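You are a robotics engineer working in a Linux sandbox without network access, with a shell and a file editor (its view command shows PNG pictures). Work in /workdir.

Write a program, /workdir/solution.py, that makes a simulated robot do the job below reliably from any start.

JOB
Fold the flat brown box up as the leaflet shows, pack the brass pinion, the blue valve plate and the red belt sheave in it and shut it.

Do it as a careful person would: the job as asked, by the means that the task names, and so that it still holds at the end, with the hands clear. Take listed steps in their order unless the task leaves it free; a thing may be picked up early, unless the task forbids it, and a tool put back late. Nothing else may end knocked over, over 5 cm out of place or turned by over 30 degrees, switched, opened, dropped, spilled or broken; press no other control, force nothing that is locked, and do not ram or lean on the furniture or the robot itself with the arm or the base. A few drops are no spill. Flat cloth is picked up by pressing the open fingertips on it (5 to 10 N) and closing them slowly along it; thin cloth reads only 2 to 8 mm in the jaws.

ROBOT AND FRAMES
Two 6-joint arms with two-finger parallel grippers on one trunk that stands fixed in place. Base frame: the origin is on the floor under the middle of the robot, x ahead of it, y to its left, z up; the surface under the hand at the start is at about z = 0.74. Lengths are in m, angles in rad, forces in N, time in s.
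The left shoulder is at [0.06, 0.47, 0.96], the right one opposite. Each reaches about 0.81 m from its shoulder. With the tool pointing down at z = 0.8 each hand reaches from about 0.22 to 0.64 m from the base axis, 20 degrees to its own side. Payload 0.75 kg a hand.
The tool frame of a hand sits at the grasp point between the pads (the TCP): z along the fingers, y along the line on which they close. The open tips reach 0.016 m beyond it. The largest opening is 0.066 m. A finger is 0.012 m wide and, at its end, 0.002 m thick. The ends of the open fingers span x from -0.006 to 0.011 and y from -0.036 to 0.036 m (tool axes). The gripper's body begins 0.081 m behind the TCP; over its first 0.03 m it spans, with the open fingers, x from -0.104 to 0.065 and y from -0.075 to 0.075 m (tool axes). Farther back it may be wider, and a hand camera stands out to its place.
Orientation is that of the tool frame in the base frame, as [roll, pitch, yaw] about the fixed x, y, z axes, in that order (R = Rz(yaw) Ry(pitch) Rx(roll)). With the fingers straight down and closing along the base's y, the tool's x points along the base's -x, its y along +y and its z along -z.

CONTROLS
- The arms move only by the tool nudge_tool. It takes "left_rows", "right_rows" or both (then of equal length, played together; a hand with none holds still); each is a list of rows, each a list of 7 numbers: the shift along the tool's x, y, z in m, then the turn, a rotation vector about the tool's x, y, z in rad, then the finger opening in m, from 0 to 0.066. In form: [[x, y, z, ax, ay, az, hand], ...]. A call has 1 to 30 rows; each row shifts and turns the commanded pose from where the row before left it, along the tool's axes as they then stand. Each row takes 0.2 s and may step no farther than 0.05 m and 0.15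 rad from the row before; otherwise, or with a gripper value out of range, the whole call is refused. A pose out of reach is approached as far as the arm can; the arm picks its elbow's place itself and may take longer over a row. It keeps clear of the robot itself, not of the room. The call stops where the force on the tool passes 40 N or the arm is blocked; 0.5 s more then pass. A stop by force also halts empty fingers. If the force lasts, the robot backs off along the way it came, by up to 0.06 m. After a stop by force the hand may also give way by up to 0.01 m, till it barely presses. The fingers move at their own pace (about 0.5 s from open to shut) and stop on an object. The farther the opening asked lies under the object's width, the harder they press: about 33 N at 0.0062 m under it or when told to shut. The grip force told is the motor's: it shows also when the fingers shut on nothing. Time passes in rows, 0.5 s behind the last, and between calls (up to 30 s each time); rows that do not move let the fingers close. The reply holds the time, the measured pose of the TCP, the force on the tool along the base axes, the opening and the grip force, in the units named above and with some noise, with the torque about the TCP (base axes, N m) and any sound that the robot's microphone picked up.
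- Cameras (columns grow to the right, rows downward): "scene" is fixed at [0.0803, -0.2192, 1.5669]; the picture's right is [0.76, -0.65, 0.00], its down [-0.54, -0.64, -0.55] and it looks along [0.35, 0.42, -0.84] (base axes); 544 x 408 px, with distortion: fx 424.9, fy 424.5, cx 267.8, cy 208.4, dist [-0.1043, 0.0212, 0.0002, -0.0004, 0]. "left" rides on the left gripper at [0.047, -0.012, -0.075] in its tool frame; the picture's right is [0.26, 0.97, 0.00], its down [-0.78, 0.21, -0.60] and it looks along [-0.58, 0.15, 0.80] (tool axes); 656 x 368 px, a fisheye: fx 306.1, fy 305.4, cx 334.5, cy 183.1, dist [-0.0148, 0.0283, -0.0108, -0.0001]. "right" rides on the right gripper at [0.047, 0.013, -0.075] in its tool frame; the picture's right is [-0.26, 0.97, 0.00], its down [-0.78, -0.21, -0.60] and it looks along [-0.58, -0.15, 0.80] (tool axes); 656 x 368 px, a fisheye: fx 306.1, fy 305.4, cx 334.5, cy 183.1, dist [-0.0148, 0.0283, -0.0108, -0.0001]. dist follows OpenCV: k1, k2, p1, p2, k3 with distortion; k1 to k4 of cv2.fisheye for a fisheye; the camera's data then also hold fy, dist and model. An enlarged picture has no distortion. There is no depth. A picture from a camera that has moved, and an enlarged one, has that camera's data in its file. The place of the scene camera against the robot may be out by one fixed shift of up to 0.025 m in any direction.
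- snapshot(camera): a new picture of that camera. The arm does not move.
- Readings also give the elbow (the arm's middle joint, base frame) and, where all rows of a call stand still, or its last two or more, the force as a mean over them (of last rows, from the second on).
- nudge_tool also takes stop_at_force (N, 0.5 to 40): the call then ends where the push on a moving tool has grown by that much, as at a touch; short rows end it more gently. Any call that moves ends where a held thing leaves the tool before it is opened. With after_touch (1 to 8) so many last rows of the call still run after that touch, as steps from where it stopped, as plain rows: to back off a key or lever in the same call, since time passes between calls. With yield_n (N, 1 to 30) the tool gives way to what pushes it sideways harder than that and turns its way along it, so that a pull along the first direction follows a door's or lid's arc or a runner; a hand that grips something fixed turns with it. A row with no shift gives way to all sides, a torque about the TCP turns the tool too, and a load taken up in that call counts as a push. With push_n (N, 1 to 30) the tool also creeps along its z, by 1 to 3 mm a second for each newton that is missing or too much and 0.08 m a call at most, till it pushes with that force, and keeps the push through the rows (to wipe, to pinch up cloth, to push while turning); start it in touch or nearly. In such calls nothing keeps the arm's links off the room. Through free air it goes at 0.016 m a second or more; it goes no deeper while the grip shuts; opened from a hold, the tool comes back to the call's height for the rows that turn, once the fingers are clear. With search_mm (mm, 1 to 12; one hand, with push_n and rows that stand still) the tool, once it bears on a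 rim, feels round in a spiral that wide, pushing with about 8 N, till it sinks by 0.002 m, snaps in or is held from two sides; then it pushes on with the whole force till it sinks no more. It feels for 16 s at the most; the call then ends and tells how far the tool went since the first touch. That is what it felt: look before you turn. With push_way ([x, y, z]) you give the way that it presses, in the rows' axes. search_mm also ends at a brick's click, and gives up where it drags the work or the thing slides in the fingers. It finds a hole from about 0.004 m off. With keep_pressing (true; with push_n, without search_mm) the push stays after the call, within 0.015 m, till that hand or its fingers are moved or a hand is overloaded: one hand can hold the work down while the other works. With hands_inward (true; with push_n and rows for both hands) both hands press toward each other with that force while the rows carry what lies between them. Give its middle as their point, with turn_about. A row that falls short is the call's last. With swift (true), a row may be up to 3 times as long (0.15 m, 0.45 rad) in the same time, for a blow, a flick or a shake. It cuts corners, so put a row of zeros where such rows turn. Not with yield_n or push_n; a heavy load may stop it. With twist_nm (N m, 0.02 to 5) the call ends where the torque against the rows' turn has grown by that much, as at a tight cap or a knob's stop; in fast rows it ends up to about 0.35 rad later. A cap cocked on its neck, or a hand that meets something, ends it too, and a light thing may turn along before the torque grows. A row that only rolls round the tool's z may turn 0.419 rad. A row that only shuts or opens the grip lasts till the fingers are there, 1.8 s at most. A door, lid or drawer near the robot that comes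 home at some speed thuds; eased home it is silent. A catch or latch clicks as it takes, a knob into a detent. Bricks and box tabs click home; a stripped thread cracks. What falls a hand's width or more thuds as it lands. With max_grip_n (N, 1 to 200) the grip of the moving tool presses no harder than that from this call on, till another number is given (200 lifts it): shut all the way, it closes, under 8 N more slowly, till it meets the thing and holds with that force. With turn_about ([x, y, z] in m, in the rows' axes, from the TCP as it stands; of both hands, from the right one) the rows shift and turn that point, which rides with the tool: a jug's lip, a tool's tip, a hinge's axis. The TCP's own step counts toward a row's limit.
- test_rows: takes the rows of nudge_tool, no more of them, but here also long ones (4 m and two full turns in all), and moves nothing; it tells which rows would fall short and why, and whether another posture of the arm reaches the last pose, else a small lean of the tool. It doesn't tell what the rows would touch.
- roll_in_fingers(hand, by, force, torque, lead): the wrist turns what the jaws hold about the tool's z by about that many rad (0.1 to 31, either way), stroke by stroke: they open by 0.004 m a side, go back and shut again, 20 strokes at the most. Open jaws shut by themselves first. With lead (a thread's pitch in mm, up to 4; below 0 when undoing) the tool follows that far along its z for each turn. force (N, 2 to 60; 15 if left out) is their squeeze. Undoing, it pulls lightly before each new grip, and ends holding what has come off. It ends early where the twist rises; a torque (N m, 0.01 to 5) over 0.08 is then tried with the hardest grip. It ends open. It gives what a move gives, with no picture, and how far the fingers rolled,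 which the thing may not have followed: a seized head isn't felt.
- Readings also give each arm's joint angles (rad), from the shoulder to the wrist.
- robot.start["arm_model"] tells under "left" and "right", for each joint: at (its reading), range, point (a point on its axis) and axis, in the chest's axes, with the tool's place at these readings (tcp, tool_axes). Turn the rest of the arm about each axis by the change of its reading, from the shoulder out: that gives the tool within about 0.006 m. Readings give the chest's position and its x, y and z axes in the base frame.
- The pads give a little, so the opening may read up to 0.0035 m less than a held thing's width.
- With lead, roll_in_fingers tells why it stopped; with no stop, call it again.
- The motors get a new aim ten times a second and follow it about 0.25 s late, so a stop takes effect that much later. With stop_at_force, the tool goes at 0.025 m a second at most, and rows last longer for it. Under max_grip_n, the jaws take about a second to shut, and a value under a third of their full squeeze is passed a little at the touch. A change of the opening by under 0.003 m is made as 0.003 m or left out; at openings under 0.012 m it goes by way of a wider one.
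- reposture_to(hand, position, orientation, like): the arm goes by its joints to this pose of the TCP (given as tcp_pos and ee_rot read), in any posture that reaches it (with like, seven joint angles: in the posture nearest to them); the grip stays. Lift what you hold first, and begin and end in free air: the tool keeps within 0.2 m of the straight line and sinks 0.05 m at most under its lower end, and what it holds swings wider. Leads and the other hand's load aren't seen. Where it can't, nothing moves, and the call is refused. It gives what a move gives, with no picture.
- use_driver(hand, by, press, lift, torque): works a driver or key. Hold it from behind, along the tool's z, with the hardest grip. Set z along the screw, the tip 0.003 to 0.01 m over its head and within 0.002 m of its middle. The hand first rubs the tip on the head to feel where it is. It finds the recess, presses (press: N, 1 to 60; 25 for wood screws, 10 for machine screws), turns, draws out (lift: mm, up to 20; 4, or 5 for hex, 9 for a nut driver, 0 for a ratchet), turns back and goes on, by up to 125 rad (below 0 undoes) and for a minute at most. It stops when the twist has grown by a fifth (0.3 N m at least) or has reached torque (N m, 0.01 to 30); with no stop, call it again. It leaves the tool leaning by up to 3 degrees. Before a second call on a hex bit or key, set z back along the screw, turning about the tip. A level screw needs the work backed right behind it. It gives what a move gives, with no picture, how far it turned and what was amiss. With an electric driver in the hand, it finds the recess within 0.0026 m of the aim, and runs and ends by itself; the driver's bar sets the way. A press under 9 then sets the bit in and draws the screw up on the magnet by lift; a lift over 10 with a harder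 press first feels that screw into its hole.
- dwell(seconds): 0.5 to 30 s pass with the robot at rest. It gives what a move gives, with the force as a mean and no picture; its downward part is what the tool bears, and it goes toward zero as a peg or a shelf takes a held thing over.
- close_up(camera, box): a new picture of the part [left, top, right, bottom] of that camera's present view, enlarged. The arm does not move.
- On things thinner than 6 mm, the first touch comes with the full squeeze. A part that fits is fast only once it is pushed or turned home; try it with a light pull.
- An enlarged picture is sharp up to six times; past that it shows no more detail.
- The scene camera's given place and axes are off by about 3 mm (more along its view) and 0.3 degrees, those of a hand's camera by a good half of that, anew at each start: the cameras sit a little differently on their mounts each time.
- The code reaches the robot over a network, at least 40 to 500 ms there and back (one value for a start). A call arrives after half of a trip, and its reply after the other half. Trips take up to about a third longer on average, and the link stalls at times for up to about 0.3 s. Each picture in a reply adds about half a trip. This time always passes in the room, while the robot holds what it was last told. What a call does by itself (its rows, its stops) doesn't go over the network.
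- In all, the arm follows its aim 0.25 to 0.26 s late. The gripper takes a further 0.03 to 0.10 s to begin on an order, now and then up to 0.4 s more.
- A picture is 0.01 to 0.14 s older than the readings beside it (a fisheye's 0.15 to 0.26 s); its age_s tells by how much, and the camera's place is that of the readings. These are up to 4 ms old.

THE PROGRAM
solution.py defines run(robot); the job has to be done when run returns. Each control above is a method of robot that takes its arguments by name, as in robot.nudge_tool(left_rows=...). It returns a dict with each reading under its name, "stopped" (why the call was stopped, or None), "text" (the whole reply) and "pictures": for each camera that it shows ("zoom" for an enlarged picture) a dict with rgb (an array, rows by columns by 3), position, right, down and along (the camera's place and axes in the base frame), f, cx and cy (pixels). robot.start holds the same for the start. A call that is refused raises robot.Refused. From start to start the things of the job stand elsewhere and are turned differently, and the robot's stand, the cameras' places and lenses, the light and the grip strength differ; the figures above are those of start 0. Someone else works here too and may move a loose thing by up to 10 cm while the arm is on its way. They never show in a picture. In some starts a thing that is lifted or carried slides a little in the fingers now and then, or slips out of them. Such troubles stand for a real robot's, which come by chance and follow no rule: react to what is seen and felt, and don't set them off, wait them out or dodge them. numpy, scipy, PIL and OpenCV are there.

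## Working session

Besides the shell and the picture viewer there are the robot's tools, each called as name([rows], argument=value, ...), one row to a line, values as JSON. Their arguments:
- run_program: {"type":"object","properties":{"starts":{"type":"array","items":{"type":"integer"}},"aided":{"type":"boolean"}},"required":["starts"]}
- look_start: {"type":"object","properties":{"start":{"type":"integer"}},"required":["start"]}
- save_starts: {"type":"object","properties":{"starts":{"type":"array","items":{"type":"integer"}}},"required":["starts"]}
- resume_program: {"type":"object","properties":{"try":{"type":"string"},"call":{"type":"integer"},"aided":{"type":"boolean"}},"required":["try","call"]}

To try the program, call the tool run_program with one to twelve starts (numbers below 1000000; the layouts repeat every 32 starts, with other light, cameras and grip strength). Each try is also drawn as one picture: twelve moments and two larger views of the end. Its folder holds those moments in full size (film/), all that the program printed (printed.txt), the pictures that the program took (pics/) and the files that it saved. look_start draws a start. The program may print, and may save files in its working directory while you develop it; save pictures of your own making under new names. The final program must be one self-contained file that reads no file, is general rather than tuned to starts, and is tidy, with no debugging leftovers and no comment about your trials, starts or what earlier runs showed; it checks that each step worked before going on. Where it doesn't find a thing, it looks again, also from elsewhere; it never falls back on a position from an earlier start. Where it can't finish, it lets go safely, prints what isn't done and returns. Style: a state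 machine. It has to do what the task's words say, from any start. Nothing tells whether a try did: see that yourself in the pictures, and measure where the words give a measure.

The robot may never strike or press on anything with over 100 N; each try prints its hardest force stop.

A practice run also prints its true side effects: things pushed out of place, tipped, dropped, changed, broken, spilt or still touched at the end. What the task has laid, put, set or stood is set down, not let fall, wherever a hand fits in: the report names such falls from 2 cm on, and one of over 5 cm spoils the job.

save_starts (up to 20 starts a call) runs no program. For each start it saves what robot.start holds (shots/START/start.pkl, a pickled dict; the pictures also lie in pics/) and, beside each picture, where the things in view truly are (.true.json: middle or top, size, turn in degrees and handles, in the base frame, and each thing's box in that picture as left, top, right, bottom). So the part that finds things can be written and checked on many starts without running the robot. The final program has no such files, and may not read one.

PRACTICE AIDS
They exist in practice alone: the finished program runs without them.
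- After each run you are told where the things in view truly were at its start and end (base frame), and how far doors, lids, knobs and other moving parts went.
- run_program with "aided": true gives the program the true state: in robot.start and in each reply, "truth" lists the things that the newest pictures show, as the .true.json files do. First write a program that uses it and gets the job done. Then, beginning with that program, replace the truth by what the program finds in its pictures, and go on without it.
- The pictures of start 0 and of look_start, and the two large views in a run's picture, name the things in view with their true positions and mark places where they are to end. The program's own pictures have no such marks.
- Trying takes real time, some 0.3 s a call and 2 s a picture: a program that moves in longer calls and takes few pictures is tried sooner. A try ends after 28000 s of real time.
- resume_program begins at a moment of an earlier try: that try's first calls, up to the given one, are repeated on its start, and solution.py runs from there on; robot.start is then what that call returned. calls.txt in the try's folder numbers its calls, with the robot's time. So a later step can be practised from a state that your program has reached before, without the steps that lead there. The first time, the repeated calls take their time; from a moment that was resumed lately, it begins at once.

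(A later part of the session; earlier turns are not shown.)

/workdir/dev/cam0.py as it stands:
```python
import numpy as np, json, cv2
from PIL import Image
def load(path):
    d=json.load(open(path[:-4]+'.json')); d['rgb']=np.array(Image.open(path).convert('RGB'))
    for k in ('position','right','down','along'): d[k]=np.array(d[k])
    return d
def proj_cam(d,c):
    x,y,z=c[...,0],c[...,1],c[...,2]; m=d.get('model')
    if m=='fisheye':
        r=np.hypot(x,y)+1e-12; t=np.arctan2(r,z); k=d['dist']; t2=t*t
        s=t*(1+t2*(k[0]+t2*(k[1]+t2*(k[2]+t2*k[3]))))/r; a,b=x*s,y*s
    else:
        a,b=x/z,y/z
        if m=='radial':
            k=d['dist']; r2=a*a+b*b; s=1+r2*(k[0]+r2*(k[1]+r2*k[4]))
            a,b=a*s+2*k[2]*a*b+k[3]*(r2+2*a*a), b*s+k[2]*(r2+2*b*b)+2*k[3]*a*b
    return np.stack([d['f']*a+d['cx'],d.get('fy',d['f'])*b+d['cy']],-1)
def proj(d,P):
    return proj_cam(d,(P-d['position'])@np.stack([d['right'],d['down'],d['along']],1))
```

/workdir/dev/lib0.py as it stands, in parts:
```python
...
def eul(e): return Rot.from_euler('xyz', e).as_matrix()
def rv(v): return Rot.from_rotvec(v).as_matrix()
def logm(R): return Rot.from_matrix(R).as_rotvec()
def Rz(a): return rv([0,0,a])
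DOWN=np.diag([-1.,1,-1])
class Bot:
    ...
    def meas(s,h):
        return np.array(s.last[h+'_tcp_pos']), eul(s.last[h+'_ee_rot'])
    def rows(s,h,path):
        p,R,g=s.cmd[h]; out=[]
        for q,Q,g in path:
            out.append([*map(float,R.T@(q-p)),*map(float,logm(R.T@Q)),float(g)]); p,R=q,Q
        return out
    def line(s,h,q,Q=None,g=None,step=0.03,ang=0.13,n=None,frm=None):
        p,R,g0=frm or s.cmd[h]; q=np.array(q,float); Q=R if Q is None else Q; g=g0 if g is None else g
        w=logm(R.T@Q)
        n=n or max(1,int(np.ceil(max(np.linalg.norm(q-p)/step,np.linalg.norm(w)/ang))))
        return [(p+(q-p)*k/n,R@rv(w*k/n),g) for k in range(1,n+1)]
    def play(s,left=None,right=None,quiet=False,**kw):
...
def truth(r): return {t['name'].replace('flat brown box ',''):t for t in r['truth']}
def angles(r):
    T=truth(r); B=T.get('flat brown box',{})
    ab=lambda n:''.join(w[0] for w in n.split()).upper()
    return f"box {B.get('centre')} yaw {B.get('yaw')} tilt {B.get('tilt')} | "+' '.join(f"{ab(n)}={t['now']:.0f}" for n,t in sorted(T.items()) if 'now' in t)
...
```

View /tmp/m.png

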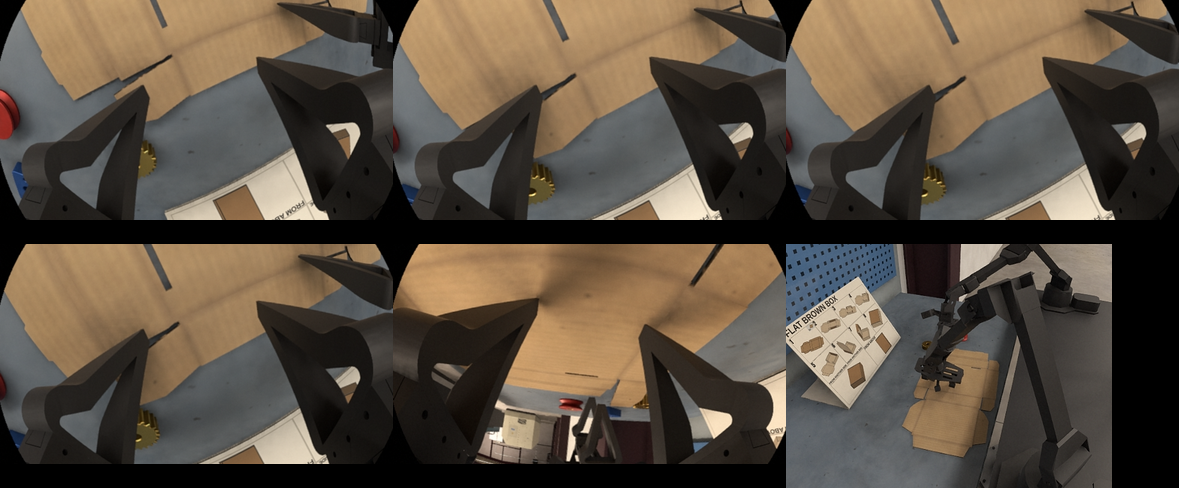

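```bash
cd /workdir; cat > dev/kin0.py <<'E'
L1, BEND, L2, L3 = 0.30586, 0.1961, 0.300, 0.1997
SIGN = {'left': np.array([-1,1,1,-1,1,-1.]), 'right': np.ones(6)}
SHOULDER = {'left': np.array([0.06,0.47,0.96]), 'right': np.array([0.06,-0.47,0.96])}
QLO=np.array([-3.05,-1.81,0.035,-3.05,-1.83,-3.05]); QHI=np.array([3.05,1.22,3.10,3.05,2.19,3.05])
def rz(a): c,s=np.cos(a),np.sin(a); return np.array([[c,-s,0],[s,c,0],[0,0,1.]])
def ry(a): c,s=np.cos(a),np.sin(a); return np.array([[c,0,s],[0,1.,0],[-s,0,c]])
def qread(r,h): q=r[h+'_joint angles']; return np.array(q[:2]+q[3:])*SIGN[h]
def fk(h,q,full=False):
    A=rz(q[0]); e=SHOULDER[h]+A@ry(q[1]+BEND)[:,2]*L1; B=A@ry(q[1]+q[2]); w=e+B[:,2]*L2
    C=B@rz(q[3]); R=C@ry(q[4])@rz(q[5]); p=w+R[:,2]*L3
    if not full: return p,R
    ax=np.array([[0,0,1.],A[:,1],A[:,1],B[:,2],C[:,1],R[:,2]]); pt=np.array([SHOULDER[h],SHOULDER[h],e,w,w,w])
    return p,R,np.vstack([np.cross(ax,p-pt).T,ax.T]),e,w
def wrap(a): return (a+np.pi)%(2*np.pi)-np.pi
def ik(h,p,R,near=None):
    d=p-R[:,2]*L3-SHOULDER[h]; D=np.linalg.norm(d); c=(D*D-L1*L1-L2*L2)/(2*L1*L2)
    if c>1: return None
    e=np.arccos(c); q1=np.arctan2(d[1],d[0]); q2=np.arctan2(np.hypot(d[0],d[1]),d[2])-np.arctan2(L2*np.sin(e),L1+L2*c)-BEND; q3=e+BEND
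    M=(rz(q1)@ry(q2+q3)).T@R
    q=np.array([q1,q2,q3,np.arctan2(M[1,2],M[0,2]),np.arccos(np.clip(M[2,2],-1,1)),np.arctan2(M[2,1],-M[2,0])])
    if near is not None:
        f=q.copy(); f[3]+=np.pi; f[4]*=-1; f[5]+=np.pi
        q,f=[near+wrap(x-near) for x in (q,f)]
        if np.abs(f-near).sum()<np.abs(q-near).sum(): q=f
    return q
E
cat dev/lib0.py dev/cam0.py dev/kin0.py - > solution.py <<'E'
def run(robot):
    b=Bot(robot); T=truth(robot.start); B=T['flat brown box']; c=np.array(B['centre']); c[2]=0.74; a=np.radians(B['yaw']); A=Rz(a)
    for h in ('left','right'):
        q=qread(robot.start,h); p,R=fk(h,q); print(p-b.meas(h)[0],logm(R.T@b.meas(h)[1]),ik(h,*b.meas(h))-q)
    for x in (0.20,0.23,0.26,0.29):
        for nm,R in (('cam',DOWN),('rail',rz(1.57)@DOWN)):
            path=b.line('left',[x,0.12,0.98],R,n=1); path+=b.line('left',[x,0.12,0.76],R,n=22,frm=path[-1])
            print(x,nm,robot.test_rows(left_rows=b.rows('left',path))['text'][:230])
    rng=np.random.default_rng(1); L=[]
    for h,o in (('left','right'),('right','left')):
        sg=1 if h=='left' else -1
        b.play(**{o:b.line(o,[0.3,-0.38*sg,1.02],DOWN,0.066)},quiet=True)
        k=0
        while k<24:
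            p=c+A@[rng.uniform(-0.06,0.1),rng.uniform(-0.13,0.13)+0.03*sg,rng.uniform(0.06,0.2)]
            az=np.arctan2(*(p-SHOULDER[h])[1::-1])
            R=rz(az)@rv([rng.uniform(-0.6,0.6),rng.uniform(-0.6,0.2),0])@rz(rng.uniform(-1.8,1.8))@DOWN
            path=b.line(h,p,R); q=qread(b.last,h); ok=True; qs=[]
            for pp,RR,g in path:
                q=ik(h,pp,RR,q)
                if q is None or q[2]<0.6 or q[4]<0.3 or abs(q[5])>2.9 or q[4]>2.1: ok=False; break
                qs.append(q)
            if not ok or len(path)<3: continue
            r=b.play(**{h:path},quiet=True); k+=1
            if 'reach' in r['text']: print(r['text'][-300:])
            r2=robot.dwell(seconds=0.5); s=robot.snapshot(camera=h)
            L.append(dict(h=h,qs=qs,r={k:v for k,v in r.items() if k!='truth'},r2={k:v for k,v in r2.items() if k!='truth'},pic=s['pictures'][h]))
    pickle.dump(L,open('cal.pkl','wb'))
    print(angles(r))
E
```

```text
(no output)
```

run_program(starts=[14], aided=true)

```text
start 14: the program crashed; ended at 0 s after 1 calls; force stops 0; side effects: none; picture: runs/012_start14/film.png
truly, at the start (base frame, m): flat brown box middle [0.419, 0.017, 0.741], turned -7.0 degrees; brass pinion middle [0.292, -0.276, 0.749], turned -168.0 degrees; flat brown box inside top [0.419, 0.019, 0.743], turned -7.0 degrees; blue valve plate middle [0.323, -0.189, 0.749], turned 29.0 degrees; red belt sheave middle [0.602, -0.138, 0.749], turned -168.0 degrees; flat brown box left back ear middle [0.319, 0.13, 0.741], turned to 0.0 degrees (shut 90.0, open 0.0); flat brown box left side middle [0.306, 0.032, 0.741], turned to 0.0 degrees (shut 90.0, open 0.0); flat brown box back wall middle [0.432, 0.116, 0.741], turned to -0.0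 degrees (shut 90.0, open 0.0); flat brown box left lid wing middle [0.341, 0.225, 0.741], turned to 0.0 degrees (shut 90.0, open 0.0); flat brown box lid middle [0.444, 0.209, 0.741], turned to 0.0 degrees (shut 90.0, open 0.0); flat brown box left front ear middle [0.292, -0.069, 0.741], turned to -0.0 degrees (shut 90.0, open 0.0); flat brown box inner wall middle [0.399, -0.132, 0.741], turned to 0.0 degrees (shut 90.0, open 0.0); flat brown box front wall middle [0.406, -0.081, 0.741], turned to -0.0 degrees (shut 90.0, open 0.0); flat brown box right back ear middle [0.545, 0.1, 0.741], turned to 0.0 degrees (shut 90.0, open 0.0); flat brown box wall top middle [0.402, -0.107, 0.741], turned to -0.0 degrees (shut 90.0, open 0.0); flat brown box right side middle [0.532, 0.002, 0.741], turned to 0.0 degrees (shut 90.0, open 0.0)
truly, at the end (base frame, m): flat brown box middle [0.419, 0.017, 0.741], turned -7.0 degrees; brass pinion middle [0.292, -0.276, 0.749], turned -168.0 degrees; flat brown box inside top [0.419, 0.019, 0.743], turned -7.0 degrees; blue valve plate middle [0.323, -0.189, 0.749], turned 29.0 degrees; red belt sheave middle [0.602, -0.138, 0.749], turned -168.0 degrees; flat brown box left back ear middle [0.319, 0.13, 0.741], turned to 0.0 degrees (shut 90.0, open 0.0); flat brown box left side middle [0.306, 0.032, 0.741], turned to 0.0 degrees (shut 90.0, open 0.0); flat brown box back wall middle [0.432, 0.116, 0.741], turned to -0.0 degrees (shut 90.0, open 0.0); flat brown box left lid wing middle [0.341, 0.225, 0.741], turned to 0.0 degrees (shut 90.0, open 0.0); flat brown box lid middle [0.444, 0.209, 0.741], turned to 0.0 degrees (shut 90.0, open 0.0); flat brown box inner wall middle [0.399, -0.132, 0.741], turned to 0.0 degrees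 (shut 90.0, open 0.0); flat brown box left front ear middle [0.292, -0.069, 0.741], turned to -0.0 degrees (shut 90.0, open 0.0); flat brown box front wall middle [0.406, -0.081, 0.741], turned to -0.0 degrees (shut 90.0, open 0.0); flat brown box right back ear middle [0.545, 0.1, 0.741], turned to 0.0 degrees (shut 90.0, open 0.0); flat brown box wall top middle [0.402, -0.107, 0.741], turned to -0.0 degrees (shut 90.0, open 0.0); flat brown box right side middle [0.532, 0.002, 0.741], turned to 0.0 degrees (shut 90.0, open 0.0)
truly, parts that move: flat brown box left back ear turns from 90 (shut) to 0 (open) degrees: 0 at the start, 0 to 0 on the way, 0 at the end; flat brown box left side turns from 90 (shut) to 0 (open) degrees: 0 at the start, 0 to 0 on the way, 0 at the end; flat brown box back wall turns from 90 (shut) to 0 (open) degrees: -0 at the start, -0 to -0 on the way, -0 at the end; flat brown box left lid wing turns from 90 (shut) to 0 (open) degrees: 0 at the start, 0 to 0 on the way, 0 at the end; flat brown box lid turns from 90 (shut) to 0 (open) degrees: 0 at the start, 0 to 0 on the way, 0 at the end; flat brown box left front ear turns from 90 (shut) to 0 (open) degrees: -0 at the start, -0 to -0 on the way, -0 at the end; flat brown box inner wall turns from 90 (shut) to 0 (open) degrees: 0 at the start, 0 to 0 on the way, 0 at the end; flat brown box front wall turns from 90 (shut) to 0 (open) degrees: -0 at the start, -0 to -0 on the way, -0 at the end
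[-0.0005 -0.0003 -0.    ] [ 0.0006 -0.0018 -0.0013] [ 0.0007 -0.0009  0.0014  0.0011 -0.002  -0.0006]
[ 0.0002 -0.0001  0.0006] [ 0.001  -0.0009 -0.0001] [ 0.0011 -0.0003  0.0024 -0.0013 -0.0026  0.0013]
Traceback (most recent call last):
  File "solution.py", line 100, in run
    print(x,nm,robot.test_rows(left_rows=b.rows('left',path))['text'][:230])
               ~~~~~~~~~~~~~~~^^^^^^^^^^^^^^^^^^^^^^^^^^^^^^^
Refused: 0.0661 is not a number from 0 to 0.066
```

```bash
cd /workdir; sed -i 's/float(g)\])/float(np.clip(g,0,0.066))])/' dev/lib0.py solution.py
```

```text
(no output)
```

run_program(starts=[14], aided=true)

```text
start 14: the program ran to its end; ended at 243 s after 154 calls; force stops 0; side effects: none; picture: runs/013_start14/film.png
truly, at the start (base frame, m): flat brown box middle [0.419, 0.017, 0.741], turned -7.0 degrees; brass pinion middle [0.292, -0.276, 0.749], turned -168.0 degrees; flat brown box inside top [0.419, 0.019, 0.743], turned -7.0 degrees; blue valve plate middle [0.323, -0.189, 0.749], turned 29.0 degrees; red belt sheave middle [0.602, -0.138, 0.749], turned -168.0 degrees; flat brown box left back ear middle [0.319, 0.13, 0.741], turned to 0.0 degrees (shut 90.0, open 0.0); flat brown box left side middle [0.306, 0.032, 0.741], turned to 0.0 degrees (shut 90.0, open 0.0); flat brown box back wall middle [0.432, 0.116, 0.741], turned to -0.0 degrees (shut 90.0, open 0.0); flat brown box left lid wing middle [0.341, 0.225, 0.741], turned to 0.0 degrees (shut 90.0, open 0.0); flat brown box lid middle [0.444, 0.209, 0.741], turned to 0.0 degrees (shut 90.0, open 0.0); flat brown box left front ear middle [0.292, -0.069, 0.741], turned to -0.0 degrees (shut 90.0, open 0.0); flat brown box inner wall middle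 [0.399, -0.132, 0.741], turned to 0.0 degrees (shut 90.0, open 0.0); flat brown box front wall middle [0.406, -0.081, 0.741], turned to -0.0 degrees (shut 90.0, open 0.0); flat brown box right back ear middle [0.545, 0.1, 0.741], turned to 0.0 degrees (shut 90.0, open 0.0); flat brown box wall top middle [0.402, -0.107, 0.741], turned to -0.0 degrees (shut 90.0, open 0.0); flat brown box right side middle [0.532, 0.002, 0.741], turned to 0.0 degrees (shut 90.0, open 0.0)
truly, at the end (base frame, m): flat brown box middle [0.419, 0.017, 0.741], turned -7.0 degrees; brass pinion middle [0.292, -0.276, 0.749], turned -168.0 degrees; flat brown box inside top [0.419, 0.019, 0.743], turned -7.0 degrees; blue valve plate middle [0.323, -0.189, 0.749], turned 29.0 degrees; red belt sheave middle [0.602, -0.138, 0.749], turned -168.0 degrees; flat brown box front wall middle [0.406, -0.081, 0.741], turned to -0.0 degrees (shut 90.0, open 0.0); flat brown box wall top middle [0.402, -0.107, 0.741], turned to -0.0 degrees (shut 90.0, open 0.0); flat brown box inner wall middle [0.399, -0.132, 0.741], turned to 0.0 degrees (shut 90.0, open 0.0); flat brown box right front ear middle [0.519, -0.098, 0.741], turned to -0.0 degrees (shut 90.0, open 0.0); flat brown box left front ear middle [0.292, -0.069, 0.741], turned to -0.0 degrees (shut 90.0, open 0.0); flat brown box right side middle [0.532, 0.002, 0.741], turned to 0.0 degrees (shut 90.0, open 0.0); flat brown box left side middle [0.306, 0.032, 0.741], turned to 0.0 degrees (shut 90.0, open 0.0); flat brown box back wall middle [0.432, 0.116, 0.741], turned to -0.0 degrees (shut 90.0, open 0.0); flat brown box right back ear middle [0.545, 0.1, 0.741], turned to 0.0 degrees (shut 90.0, open 0.0); flat brown box left back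 ear middle [0.319, 0.13, 0.741], turned to 0.0 degrees (shut 90.0, open 0.0); flat brown box left lid wing middle [0.341, 0.225, 0.741], turned to 0.0 degrees (shut 90.0, open 0.0)
truly, parts that move: flat brown box left back ear turns from 90 (shut) to 0 (open) degrees: 0 at the start, 0 to 0 on the way, 0 at the end; flat brown box left side turns from 90 (shut) to 0 (open) degrees: 0 at the start, 0 to 0 on the way, 0 at the end; flat brown box back wall turns from 90 (shut) to 0 (open) degrees: -0 at the start, -0 to -0 on the way, -0 at the end; flat brown box left lid wing turns from 90 (shut) to 0 (open) degrees: 0 at the start, 0 to 0 on the way, 0 at the end; flat brown box lid turns from 90 (shut) to 0 (open) degrees: 0 at the start, 0 to 0 on the way, 0 at the end; flat brown box left front ear turns from 90 (shut) to 0 (open) degrees: -0 at the start, -0 to -0 on the way, -0 at the end; flat brown box inner wall turns from 90 (shut) to 0 (open) degrees: 0 at the start, 0 to 0 on the way, 0 at the end; flat brown box front wall turns from 90 (shut) to 0 (open) degrees: -0 at the start, -0 to -0 on the way, -0 at the end
[-0.0005 -0.0003 -0.    ] [ 0.0006 -0.0018 -0.0013] [ 0.0007 -0.0009  0.0014  0.0011 -0.002  -0.0006]
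[ 0.0002 -0.0001  0.0006] [ 0.001  -0.0009 -0.0001] [ 0.0011 -0.0003  0.0024 -0.0013 -0.0026  0.0013]
0.2 cam left hand would fall short: row 21, 22, 23 (row 21: the arm would meet the robot's body; short by 0.005 m and 0.0 rad; no clear posture reaches the last pose from here; it does with the tool turned by [-0.192, 0.192, 0.0] rad abou
0.2 rail left hand would fall short: row 15, 16, 17, 18, 19, 20, 21, 22, 23 (row 15: the arm would meet the robot's body; short by 0.005 m and 0.0 rad; no clear posture reaches the last pose from here)
0.23 cam every row is in reach
0.23 rail left hand would fall short: row 20, 21, 22, 23 (row 20: the arm would meet the robot's body; short by 0.005 m and 0.0 rad; no clear posture reaches the last pose from here; it does with the tool turned by [-0.192, 0.192, 0.0] rad 
0.26 cam every row is in reach
0.26 rail every row is in reach
0.29 cam every row is in reach
0.29 rail every row is in reach
box [0.419, 0.017, 0.741] yaw -7.0 tilt 0 | BW=-0 FW=-0 IW=0 LBE=0 LFE=-0 LLW=0 LS=0 RBE=0 RFE=-0 RS=0 WT=-0
```

```bash
cd /workdir; cat > dev/box0.py <<'E'
HALF = 0.0015
def _mirror(poly): return [(-u, v) for u, v in poly[::-1]]
_SIDE = [(91.5,-73.5),(136.5,-73.5),(136.5,73.5),(91.5,73.5)]
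_FEAR = [(94,-73.5),(94,-133),(125,-133),(135,-113),(135,-73.5)]
_BEAR = [(94,73.5),(135,73.5),(135,105),(125,125.5),(94,125.5)]
_WING = [(86,128),(95,132),(105,141),(115,154),(124.5,168),(124.5,244),(86,258)]
PANELS = {
 'base': (None, None, None, [(-91.5,-76.5),(91.5,-76.5),(91.5,76.5),(-91.5,76.5)]),
 'RS': ('base', (91.5,0), (0,-1), _SIDE), 'LS': ('base', (-91.5,0), (0,1), _mirror(_SIDE)),
 'RFE': ('RS', (0,-73.5), (-1,0), _FEAR), 'LFE': ('LS', (0,-73.5), (-1,0), _mirror(_FEAR)),
 'RBE': ('RS', (0,73.5), (1,0), _BEAR), 'LBE': ('LS', (0,73.5), (1,0), _mirror(_BEAR)),
 'FW': ('base', (0,-76.5), (-1,0), [(-91.5,-121.5),(91.5,-121.5),(91.5,-76.5),(-91.5,-76.5)]),
 'WT': ('FW', (0,-121.5), (-1,0), [(-88.5,-128.2),(88.5,-128.2),(88.5,-121.5),(-88.5,-121.5)]),
 'IW': ('WT', (0,-128.2), (-1,0), [(-85.5,-172.5),(-67,-172.5),(-66,-176),(-34,-176),(-33,-172.5),(33,-172.5),(34,-176),(66,-176),(67,-172.5),(85.5,-172.5),(88.5,-128.2),(-88.5,-128.2)]),
 'BW': ('base', (0,76.5), (1,0), [(-91.5,76.5),(91.5,76.5),(91.5,121.5),(-91.5,121.5)]),
 'L': ('BW', (0,121.5), (1,0), [(-88,121.5),(88,121.5),(88,265),(-88,265)]),
 'RLW': ('L', (86,0), (0,-1), _WING), 'LLW': ('L', (-86,0), (0,1), _mirror(_WING)),
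 'LF': ('L', (0,265), (1,0), [(-83,265),(83,265),(71,302),(-71,302)]),
}
E
cat > dev/fit0.py <<'E'
import sys; sys.path.insert(0,'/workdir/dev')
for f in ('lib0','cam0','kin0','box0'): exec(open(f'/workdir/dev/{f}.py').read())
from scipy.ndimage import map_coordinates, distance_transform_edt
def outline():
    P=[];N=[]
    polys=[np.array(p[3],float) for p in PANELS.values()]
    for po in polys:
        for a,b in zip(po,np.roll(po,-1,0)):
            L=np.linalg.norm(b-a); t=(b-a)/L; n=np.array([t[1],-t[0]])
            for s in np.arange(2,L-1.9,3):
                p=a+t*s
                if any(cv2.pointPolygonTest(o.astype(np.float32),tuple(map(float,p+n*k)),False)>=0 for o in polys for k in (1,4)): continue
                P.append(p);N.append(n)
    return np.c_[np.array(P)/1000,np.zeros(len(P))],np.c_[N,np.zeros(len(N))]
OP,ON=outline()
def fit(d,R,t,rng=(30,30,20,12,6,3,3,2)):
    # R,t: box->camera
    im=d['rgb'].astype(np.float32); f=cv2.GaussianBlur(im[...,0]-im[...,2],(0,0),0.7); br=cv2.GaussianBlur(im.mean(2),(0,0),0.7); ch=f/(br+10)
    for rg in rng:
        cam=-R.T@t
        P=OP.copy(); P[:,2]=np.where(((cam-P)*ON).sum(1)>0,-HALF,HALF)
        C=P@R.T+t; px=proj_cam(d,C); J=np.stack([(proj_cam(d,C+e*1e-5)-px)/1e-5 for e in np.eye(3)],2)
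        tg=np.einsum('nij,nj->ni',J,np.cross([0,0,1],ON)@R.T); n=np.c_[tg[:,1],-tg[:,0]]; n/=np.linalg.norm(n,axis=1)[:,None]
        n*=np.sign((np.einsum('nij,nj->ni',J,ON@R.T)*n).sum(1))[:,None]
        s=np.arange(-rg-3,rg+3.1,0.5); X=px[:,None]+s[None,:,None]*n[:,None]
        S=lambda im: map_coordinates(im,[X[...,1],X[...,0]],order=1,cval=np.nan)
        F,Bq,Cq=S(f),S(br),S(ch)
        g=F[:,5:-7]-F[:,7:-5]; ok=(Cq[:,:-12]>0.3)&(Cq[:,12:]<0.1)&(Bq[:,12:]>50)
        g0=np.nan_to_num(g); g=np.where(ok,g0,0); k=np.clip(g.argmax(1),1,g.shape[1]-2); i=np.arange(len(k))
        a,b,c=g0[i,k-1],g0[i,k],g0[i,k+1]; e=s[6:-6][k]+0.25*np.clip((a-c)/(a-2*b+c-1e-6),-1,1)
        v=(g[i,k]>8)&(C[:,2]>0.02)
        Jn=np.einsum('ni,nij->nj',n,J); A=np.c_[Jn,np.cross(C,Jn)][v]; e=e[v]; dx=np.zeros(6)
        for it in range(6):
            r=e-A@dx; sg=max(0.3,1.5*np.median(np.abs(r))) if len(r) else 1; w=1/(1+(r/sg/1.5)**2)/sg**2
            H=A.T@(A*w[:,None]); dx=np.linalg.solve(H+np.diag([1e4]*3+[400]*3),A.T@(w*e))
        R=rv(dx[3:])@R; t=rv(dx[3:])@t+dx[:3]
    return R,t,len(e),np.median(np.abs(r)),np.linalg.inv(H+np.eye(6))
E
cat > /tmp/a.py <<'E'
exec(open('/workdir/dev/fit0.py').read())
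L=pickle.load(open('/workdir/runs/013_start14/cal.pkl','rb'))
A=Rz(np.radians(-7.3)); c=np.array([0.419,0.017,0.7415])
acc=0;cnt=0
V,U=np.meshgrid(np.arange(-185,315,0.25),np.arange(-145,145,0.25)); G=np.stack([U,V,0*U+1.5],-1)/1000
for l in L:
    d=l['pic']; M=np.stack([d['right'],d['down'],d['along']]); M=Rot.from_matrix(M).as_matrix()
    R,t,n,res,cov=fit(d,M@A,M@(c-d['position'])); l['fit']=(R,t,n,res,cov)
    Mt=R@A.T; pt=c-Mt.T@t; p,Q=np.array(l['r2'][l['h']+'_tcp_pos']),eul(l['r2'][l['h']+'_ee_rot'])
    dR=Mt.T@M; tipe=pt+dR@(p-d['position'])-p
    print(l['h'][0],n,round(res,2),'tcp err',np.round(tipe*1000,1),'rot(tool)',np.round(np.degrees(Q.T@logm(dR)),1),'sd',np.round(np.sqrt(np.diag(cov))[:3].max()*1000,1),np.round(qread(l['r2'],l['h']),1))
    if n>80 and res<0.5:
        C=G@R.T+t; px=proj_cam(d,C).astype(np.float32); im=cv2.remap(d['rgb'],px[...,0],px[...,1],cv2.INTER_CUBIC).astype(np.float32)
        w=(cv2.erode((im.mean(2)>50).astype(np.uint8),np.ones((3,3))))*(np.abs((-R.T@t)[2])/np.linalg.norm(C,axis=2)**2/5)**6
        acc=acc+im*w[...,None]; cnt=cnt+w
pickle.dump(L,open('/tmp/cal14.pkl','wb'))
im=(acc/(cnt[...,None]+1e-12)).astype(np.uint8); cv2.imwrite('/tmp/comp.png',im[...,::-1])
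for p in PANELS.values():
    po=np.array(p[3]); cv2.polylines(im,[np.int32(np.c_[po[:,1]+185,po[:,0]+145]*4*16)],True,(255,0,0),1,cv2.LINE_AA,4)
cv2.imwrite('/tmp/m.png',im[...,::-1])
E
python3 /tmp/a.py | awk 'NR%2==1'
```

```text
l 115 0.18 tcp err [-0.4 -0.7 -0.8] rot(tool) [-6.7 -2.9 -0.2] sd 1.8 [-0.9  0.6  1.6  0.8  0.8 -0.5]
l 274 0.15 tcp err [ 0.5  3.1 -5.4] rot(tool) [-2.3 -3.5 -0.3] sd 0.3 [-0.9  0.7  1.  -0.3  1.2 -1.6]
l 178 0.21 tcp err [-1.4  3.8 -5.2] rot(tool) [-4.  -0.9 -0.5] sd 0.3 [-0.7  0.7  1.3 -0.6  1.2 -0.9]
l 51 0.08 tcp err [ 9.6  8.  19.5] rot(tool) [ 0.4 -1.   1.2] sd 65.3 [-1.1  0.4  1.7  0.9  0.9 -0.7]
l 116 0.13 tcp err [-3.6  1.1 -8.3] rot(tool) [-1.2  3.7 -0.5] sd 1.3 [-0.7  1.1  0.6 -0.7  1.2  0.6]
l 183 0.11 tcp err [ 0.4  2.3 -3.5] rot(tool) [ 0.7  3.7 -1.1] sd 0.6 [-0.7  0.9  0.7 -0.2  1.4  1.2]
l 143 0.18 tcp err [-1.3 -0.6 -6.7] rot(tool) [-2.9  1.7  0.4] sd 0.4 [-0.9  0.7  1.3 -0.3  0.8 -0. ]
l 145 0.1 tcp err [-0.1 -2.9 -3.9] rot(tool) [1.9 2.3 1.2] sd 0.4 [-0.8  0.8  1.3 -0.   0.6  1.3]
l 127 0.15 tcp err [ 2.4 -0.9  5. ] rot(tool) [-1.7 -2.   0.8] sd 1.3 [-0.9  0.9  1.   0.6  0.9 -1.3]
l 238 0.12 tcp err [-0.6  1.3 -5.5] rot(tool) [-3.  -2.4  0.5] sd 0.3 [-0.7  0.6  1.3 -0.3  1.  -1.4]
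l 96 0.09 tcp err [ 7.3 -2.2  3.3] rot(tool) [-2.7  0.4  0.8] sd 3.1 [-1.   0.8  1.3  0.9  0.7 -0.1]
l 138 0.14 tcp err [6.7 3.6 2.7] rot(tool) [-3.  -1.3  0.9] sd 1.3 [-0.9  0.4  1.8  0.4  0.9 -0.8]
r 212 0.18 tcp err [ 3.4 -1.9  0.6] rot(tool) [-0.6 -0.   1.1] sd 0.2 [0.9 0.7 1.4 0.4 0.7 0.9]
r 197 0.13 tcp err [ 1.9 -2.9  0.2] rot(tool) [-0.4 -0.3  0.8] sd 0.2 [0.9 0.6 1.6 0.3 0.6 0.6]
r 139 0.19 tcp err [ 0.8 -2.9  0.1] rot(tool) [-0.7  0.5  0.6] sd 0.7 [ 1.   0.8  1.3 -0.3  0.5  1.8]
r 157 0.16 tcp err [ 1.4 -0.7  2. ] rot(tool) [-0.8 -0.4  1. ] sd 0.2 [0.5 0.9 1.1 0.6 1.3 0.2]
r 231 0.17 tcp err [-1.  -1.9 -1.6] rot(tool) [-0.3 -0.6  0.5] sd 0.3 [ 0.9  0.7  1.1 -0.   1.1 -0.3]
r 252 0.16 tcp err [-0.1 -1.3  1.2] rot(tool) [-0.1 -0.9  0.7] sd 0.2 [ 0.6  0.8  1.1  0.6  1.3 -0.7]
r 90 0.19 tcp err [-0.9 -4.4 -0.8] rot(tool) [-0.1  1.1  0.9] sd 1.6 [ 1.   0.4  1.9 -1.   0.8  2.5]
r 255 0.15 tcp err [ 0.9 -2.6  0.6] rot(tool) [ 0.2 -0.6  1. ] sd 0.3 [ 0.6  0.5  1.6  0.6  0.8 -1. ]
r 210 0.21 tcp err [ 1.7 -1.6 -0.7] rot(tool) [-0.8  0.3  0.6] sd 0.3 [0.9 0.7 1.2 0.2 1.  1.5]
r 261 0.15 tcp err [ 0.2 -2.7 -0.7] rot(tool) [-0.1 -0.5  0.7] sd 0.3 [ 0.9  0.6  1.4  0.2  0.9 -0.8]
r 226 0.21 tcp err [ 2.6 -2.   0.6] rot(tool) [-0.6  0.1  0.9] sd 0.3 [0.9 0.6 1.4 0.2 0.7 1.2]
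r 102 0.15 tcp err [-2.2 -2.2 -3.1] rot(tool) [-0.4 -0.7  0.3] sd 3.7 [ 0.9  0.6  1.3 -0.5  1.   0.2]
```

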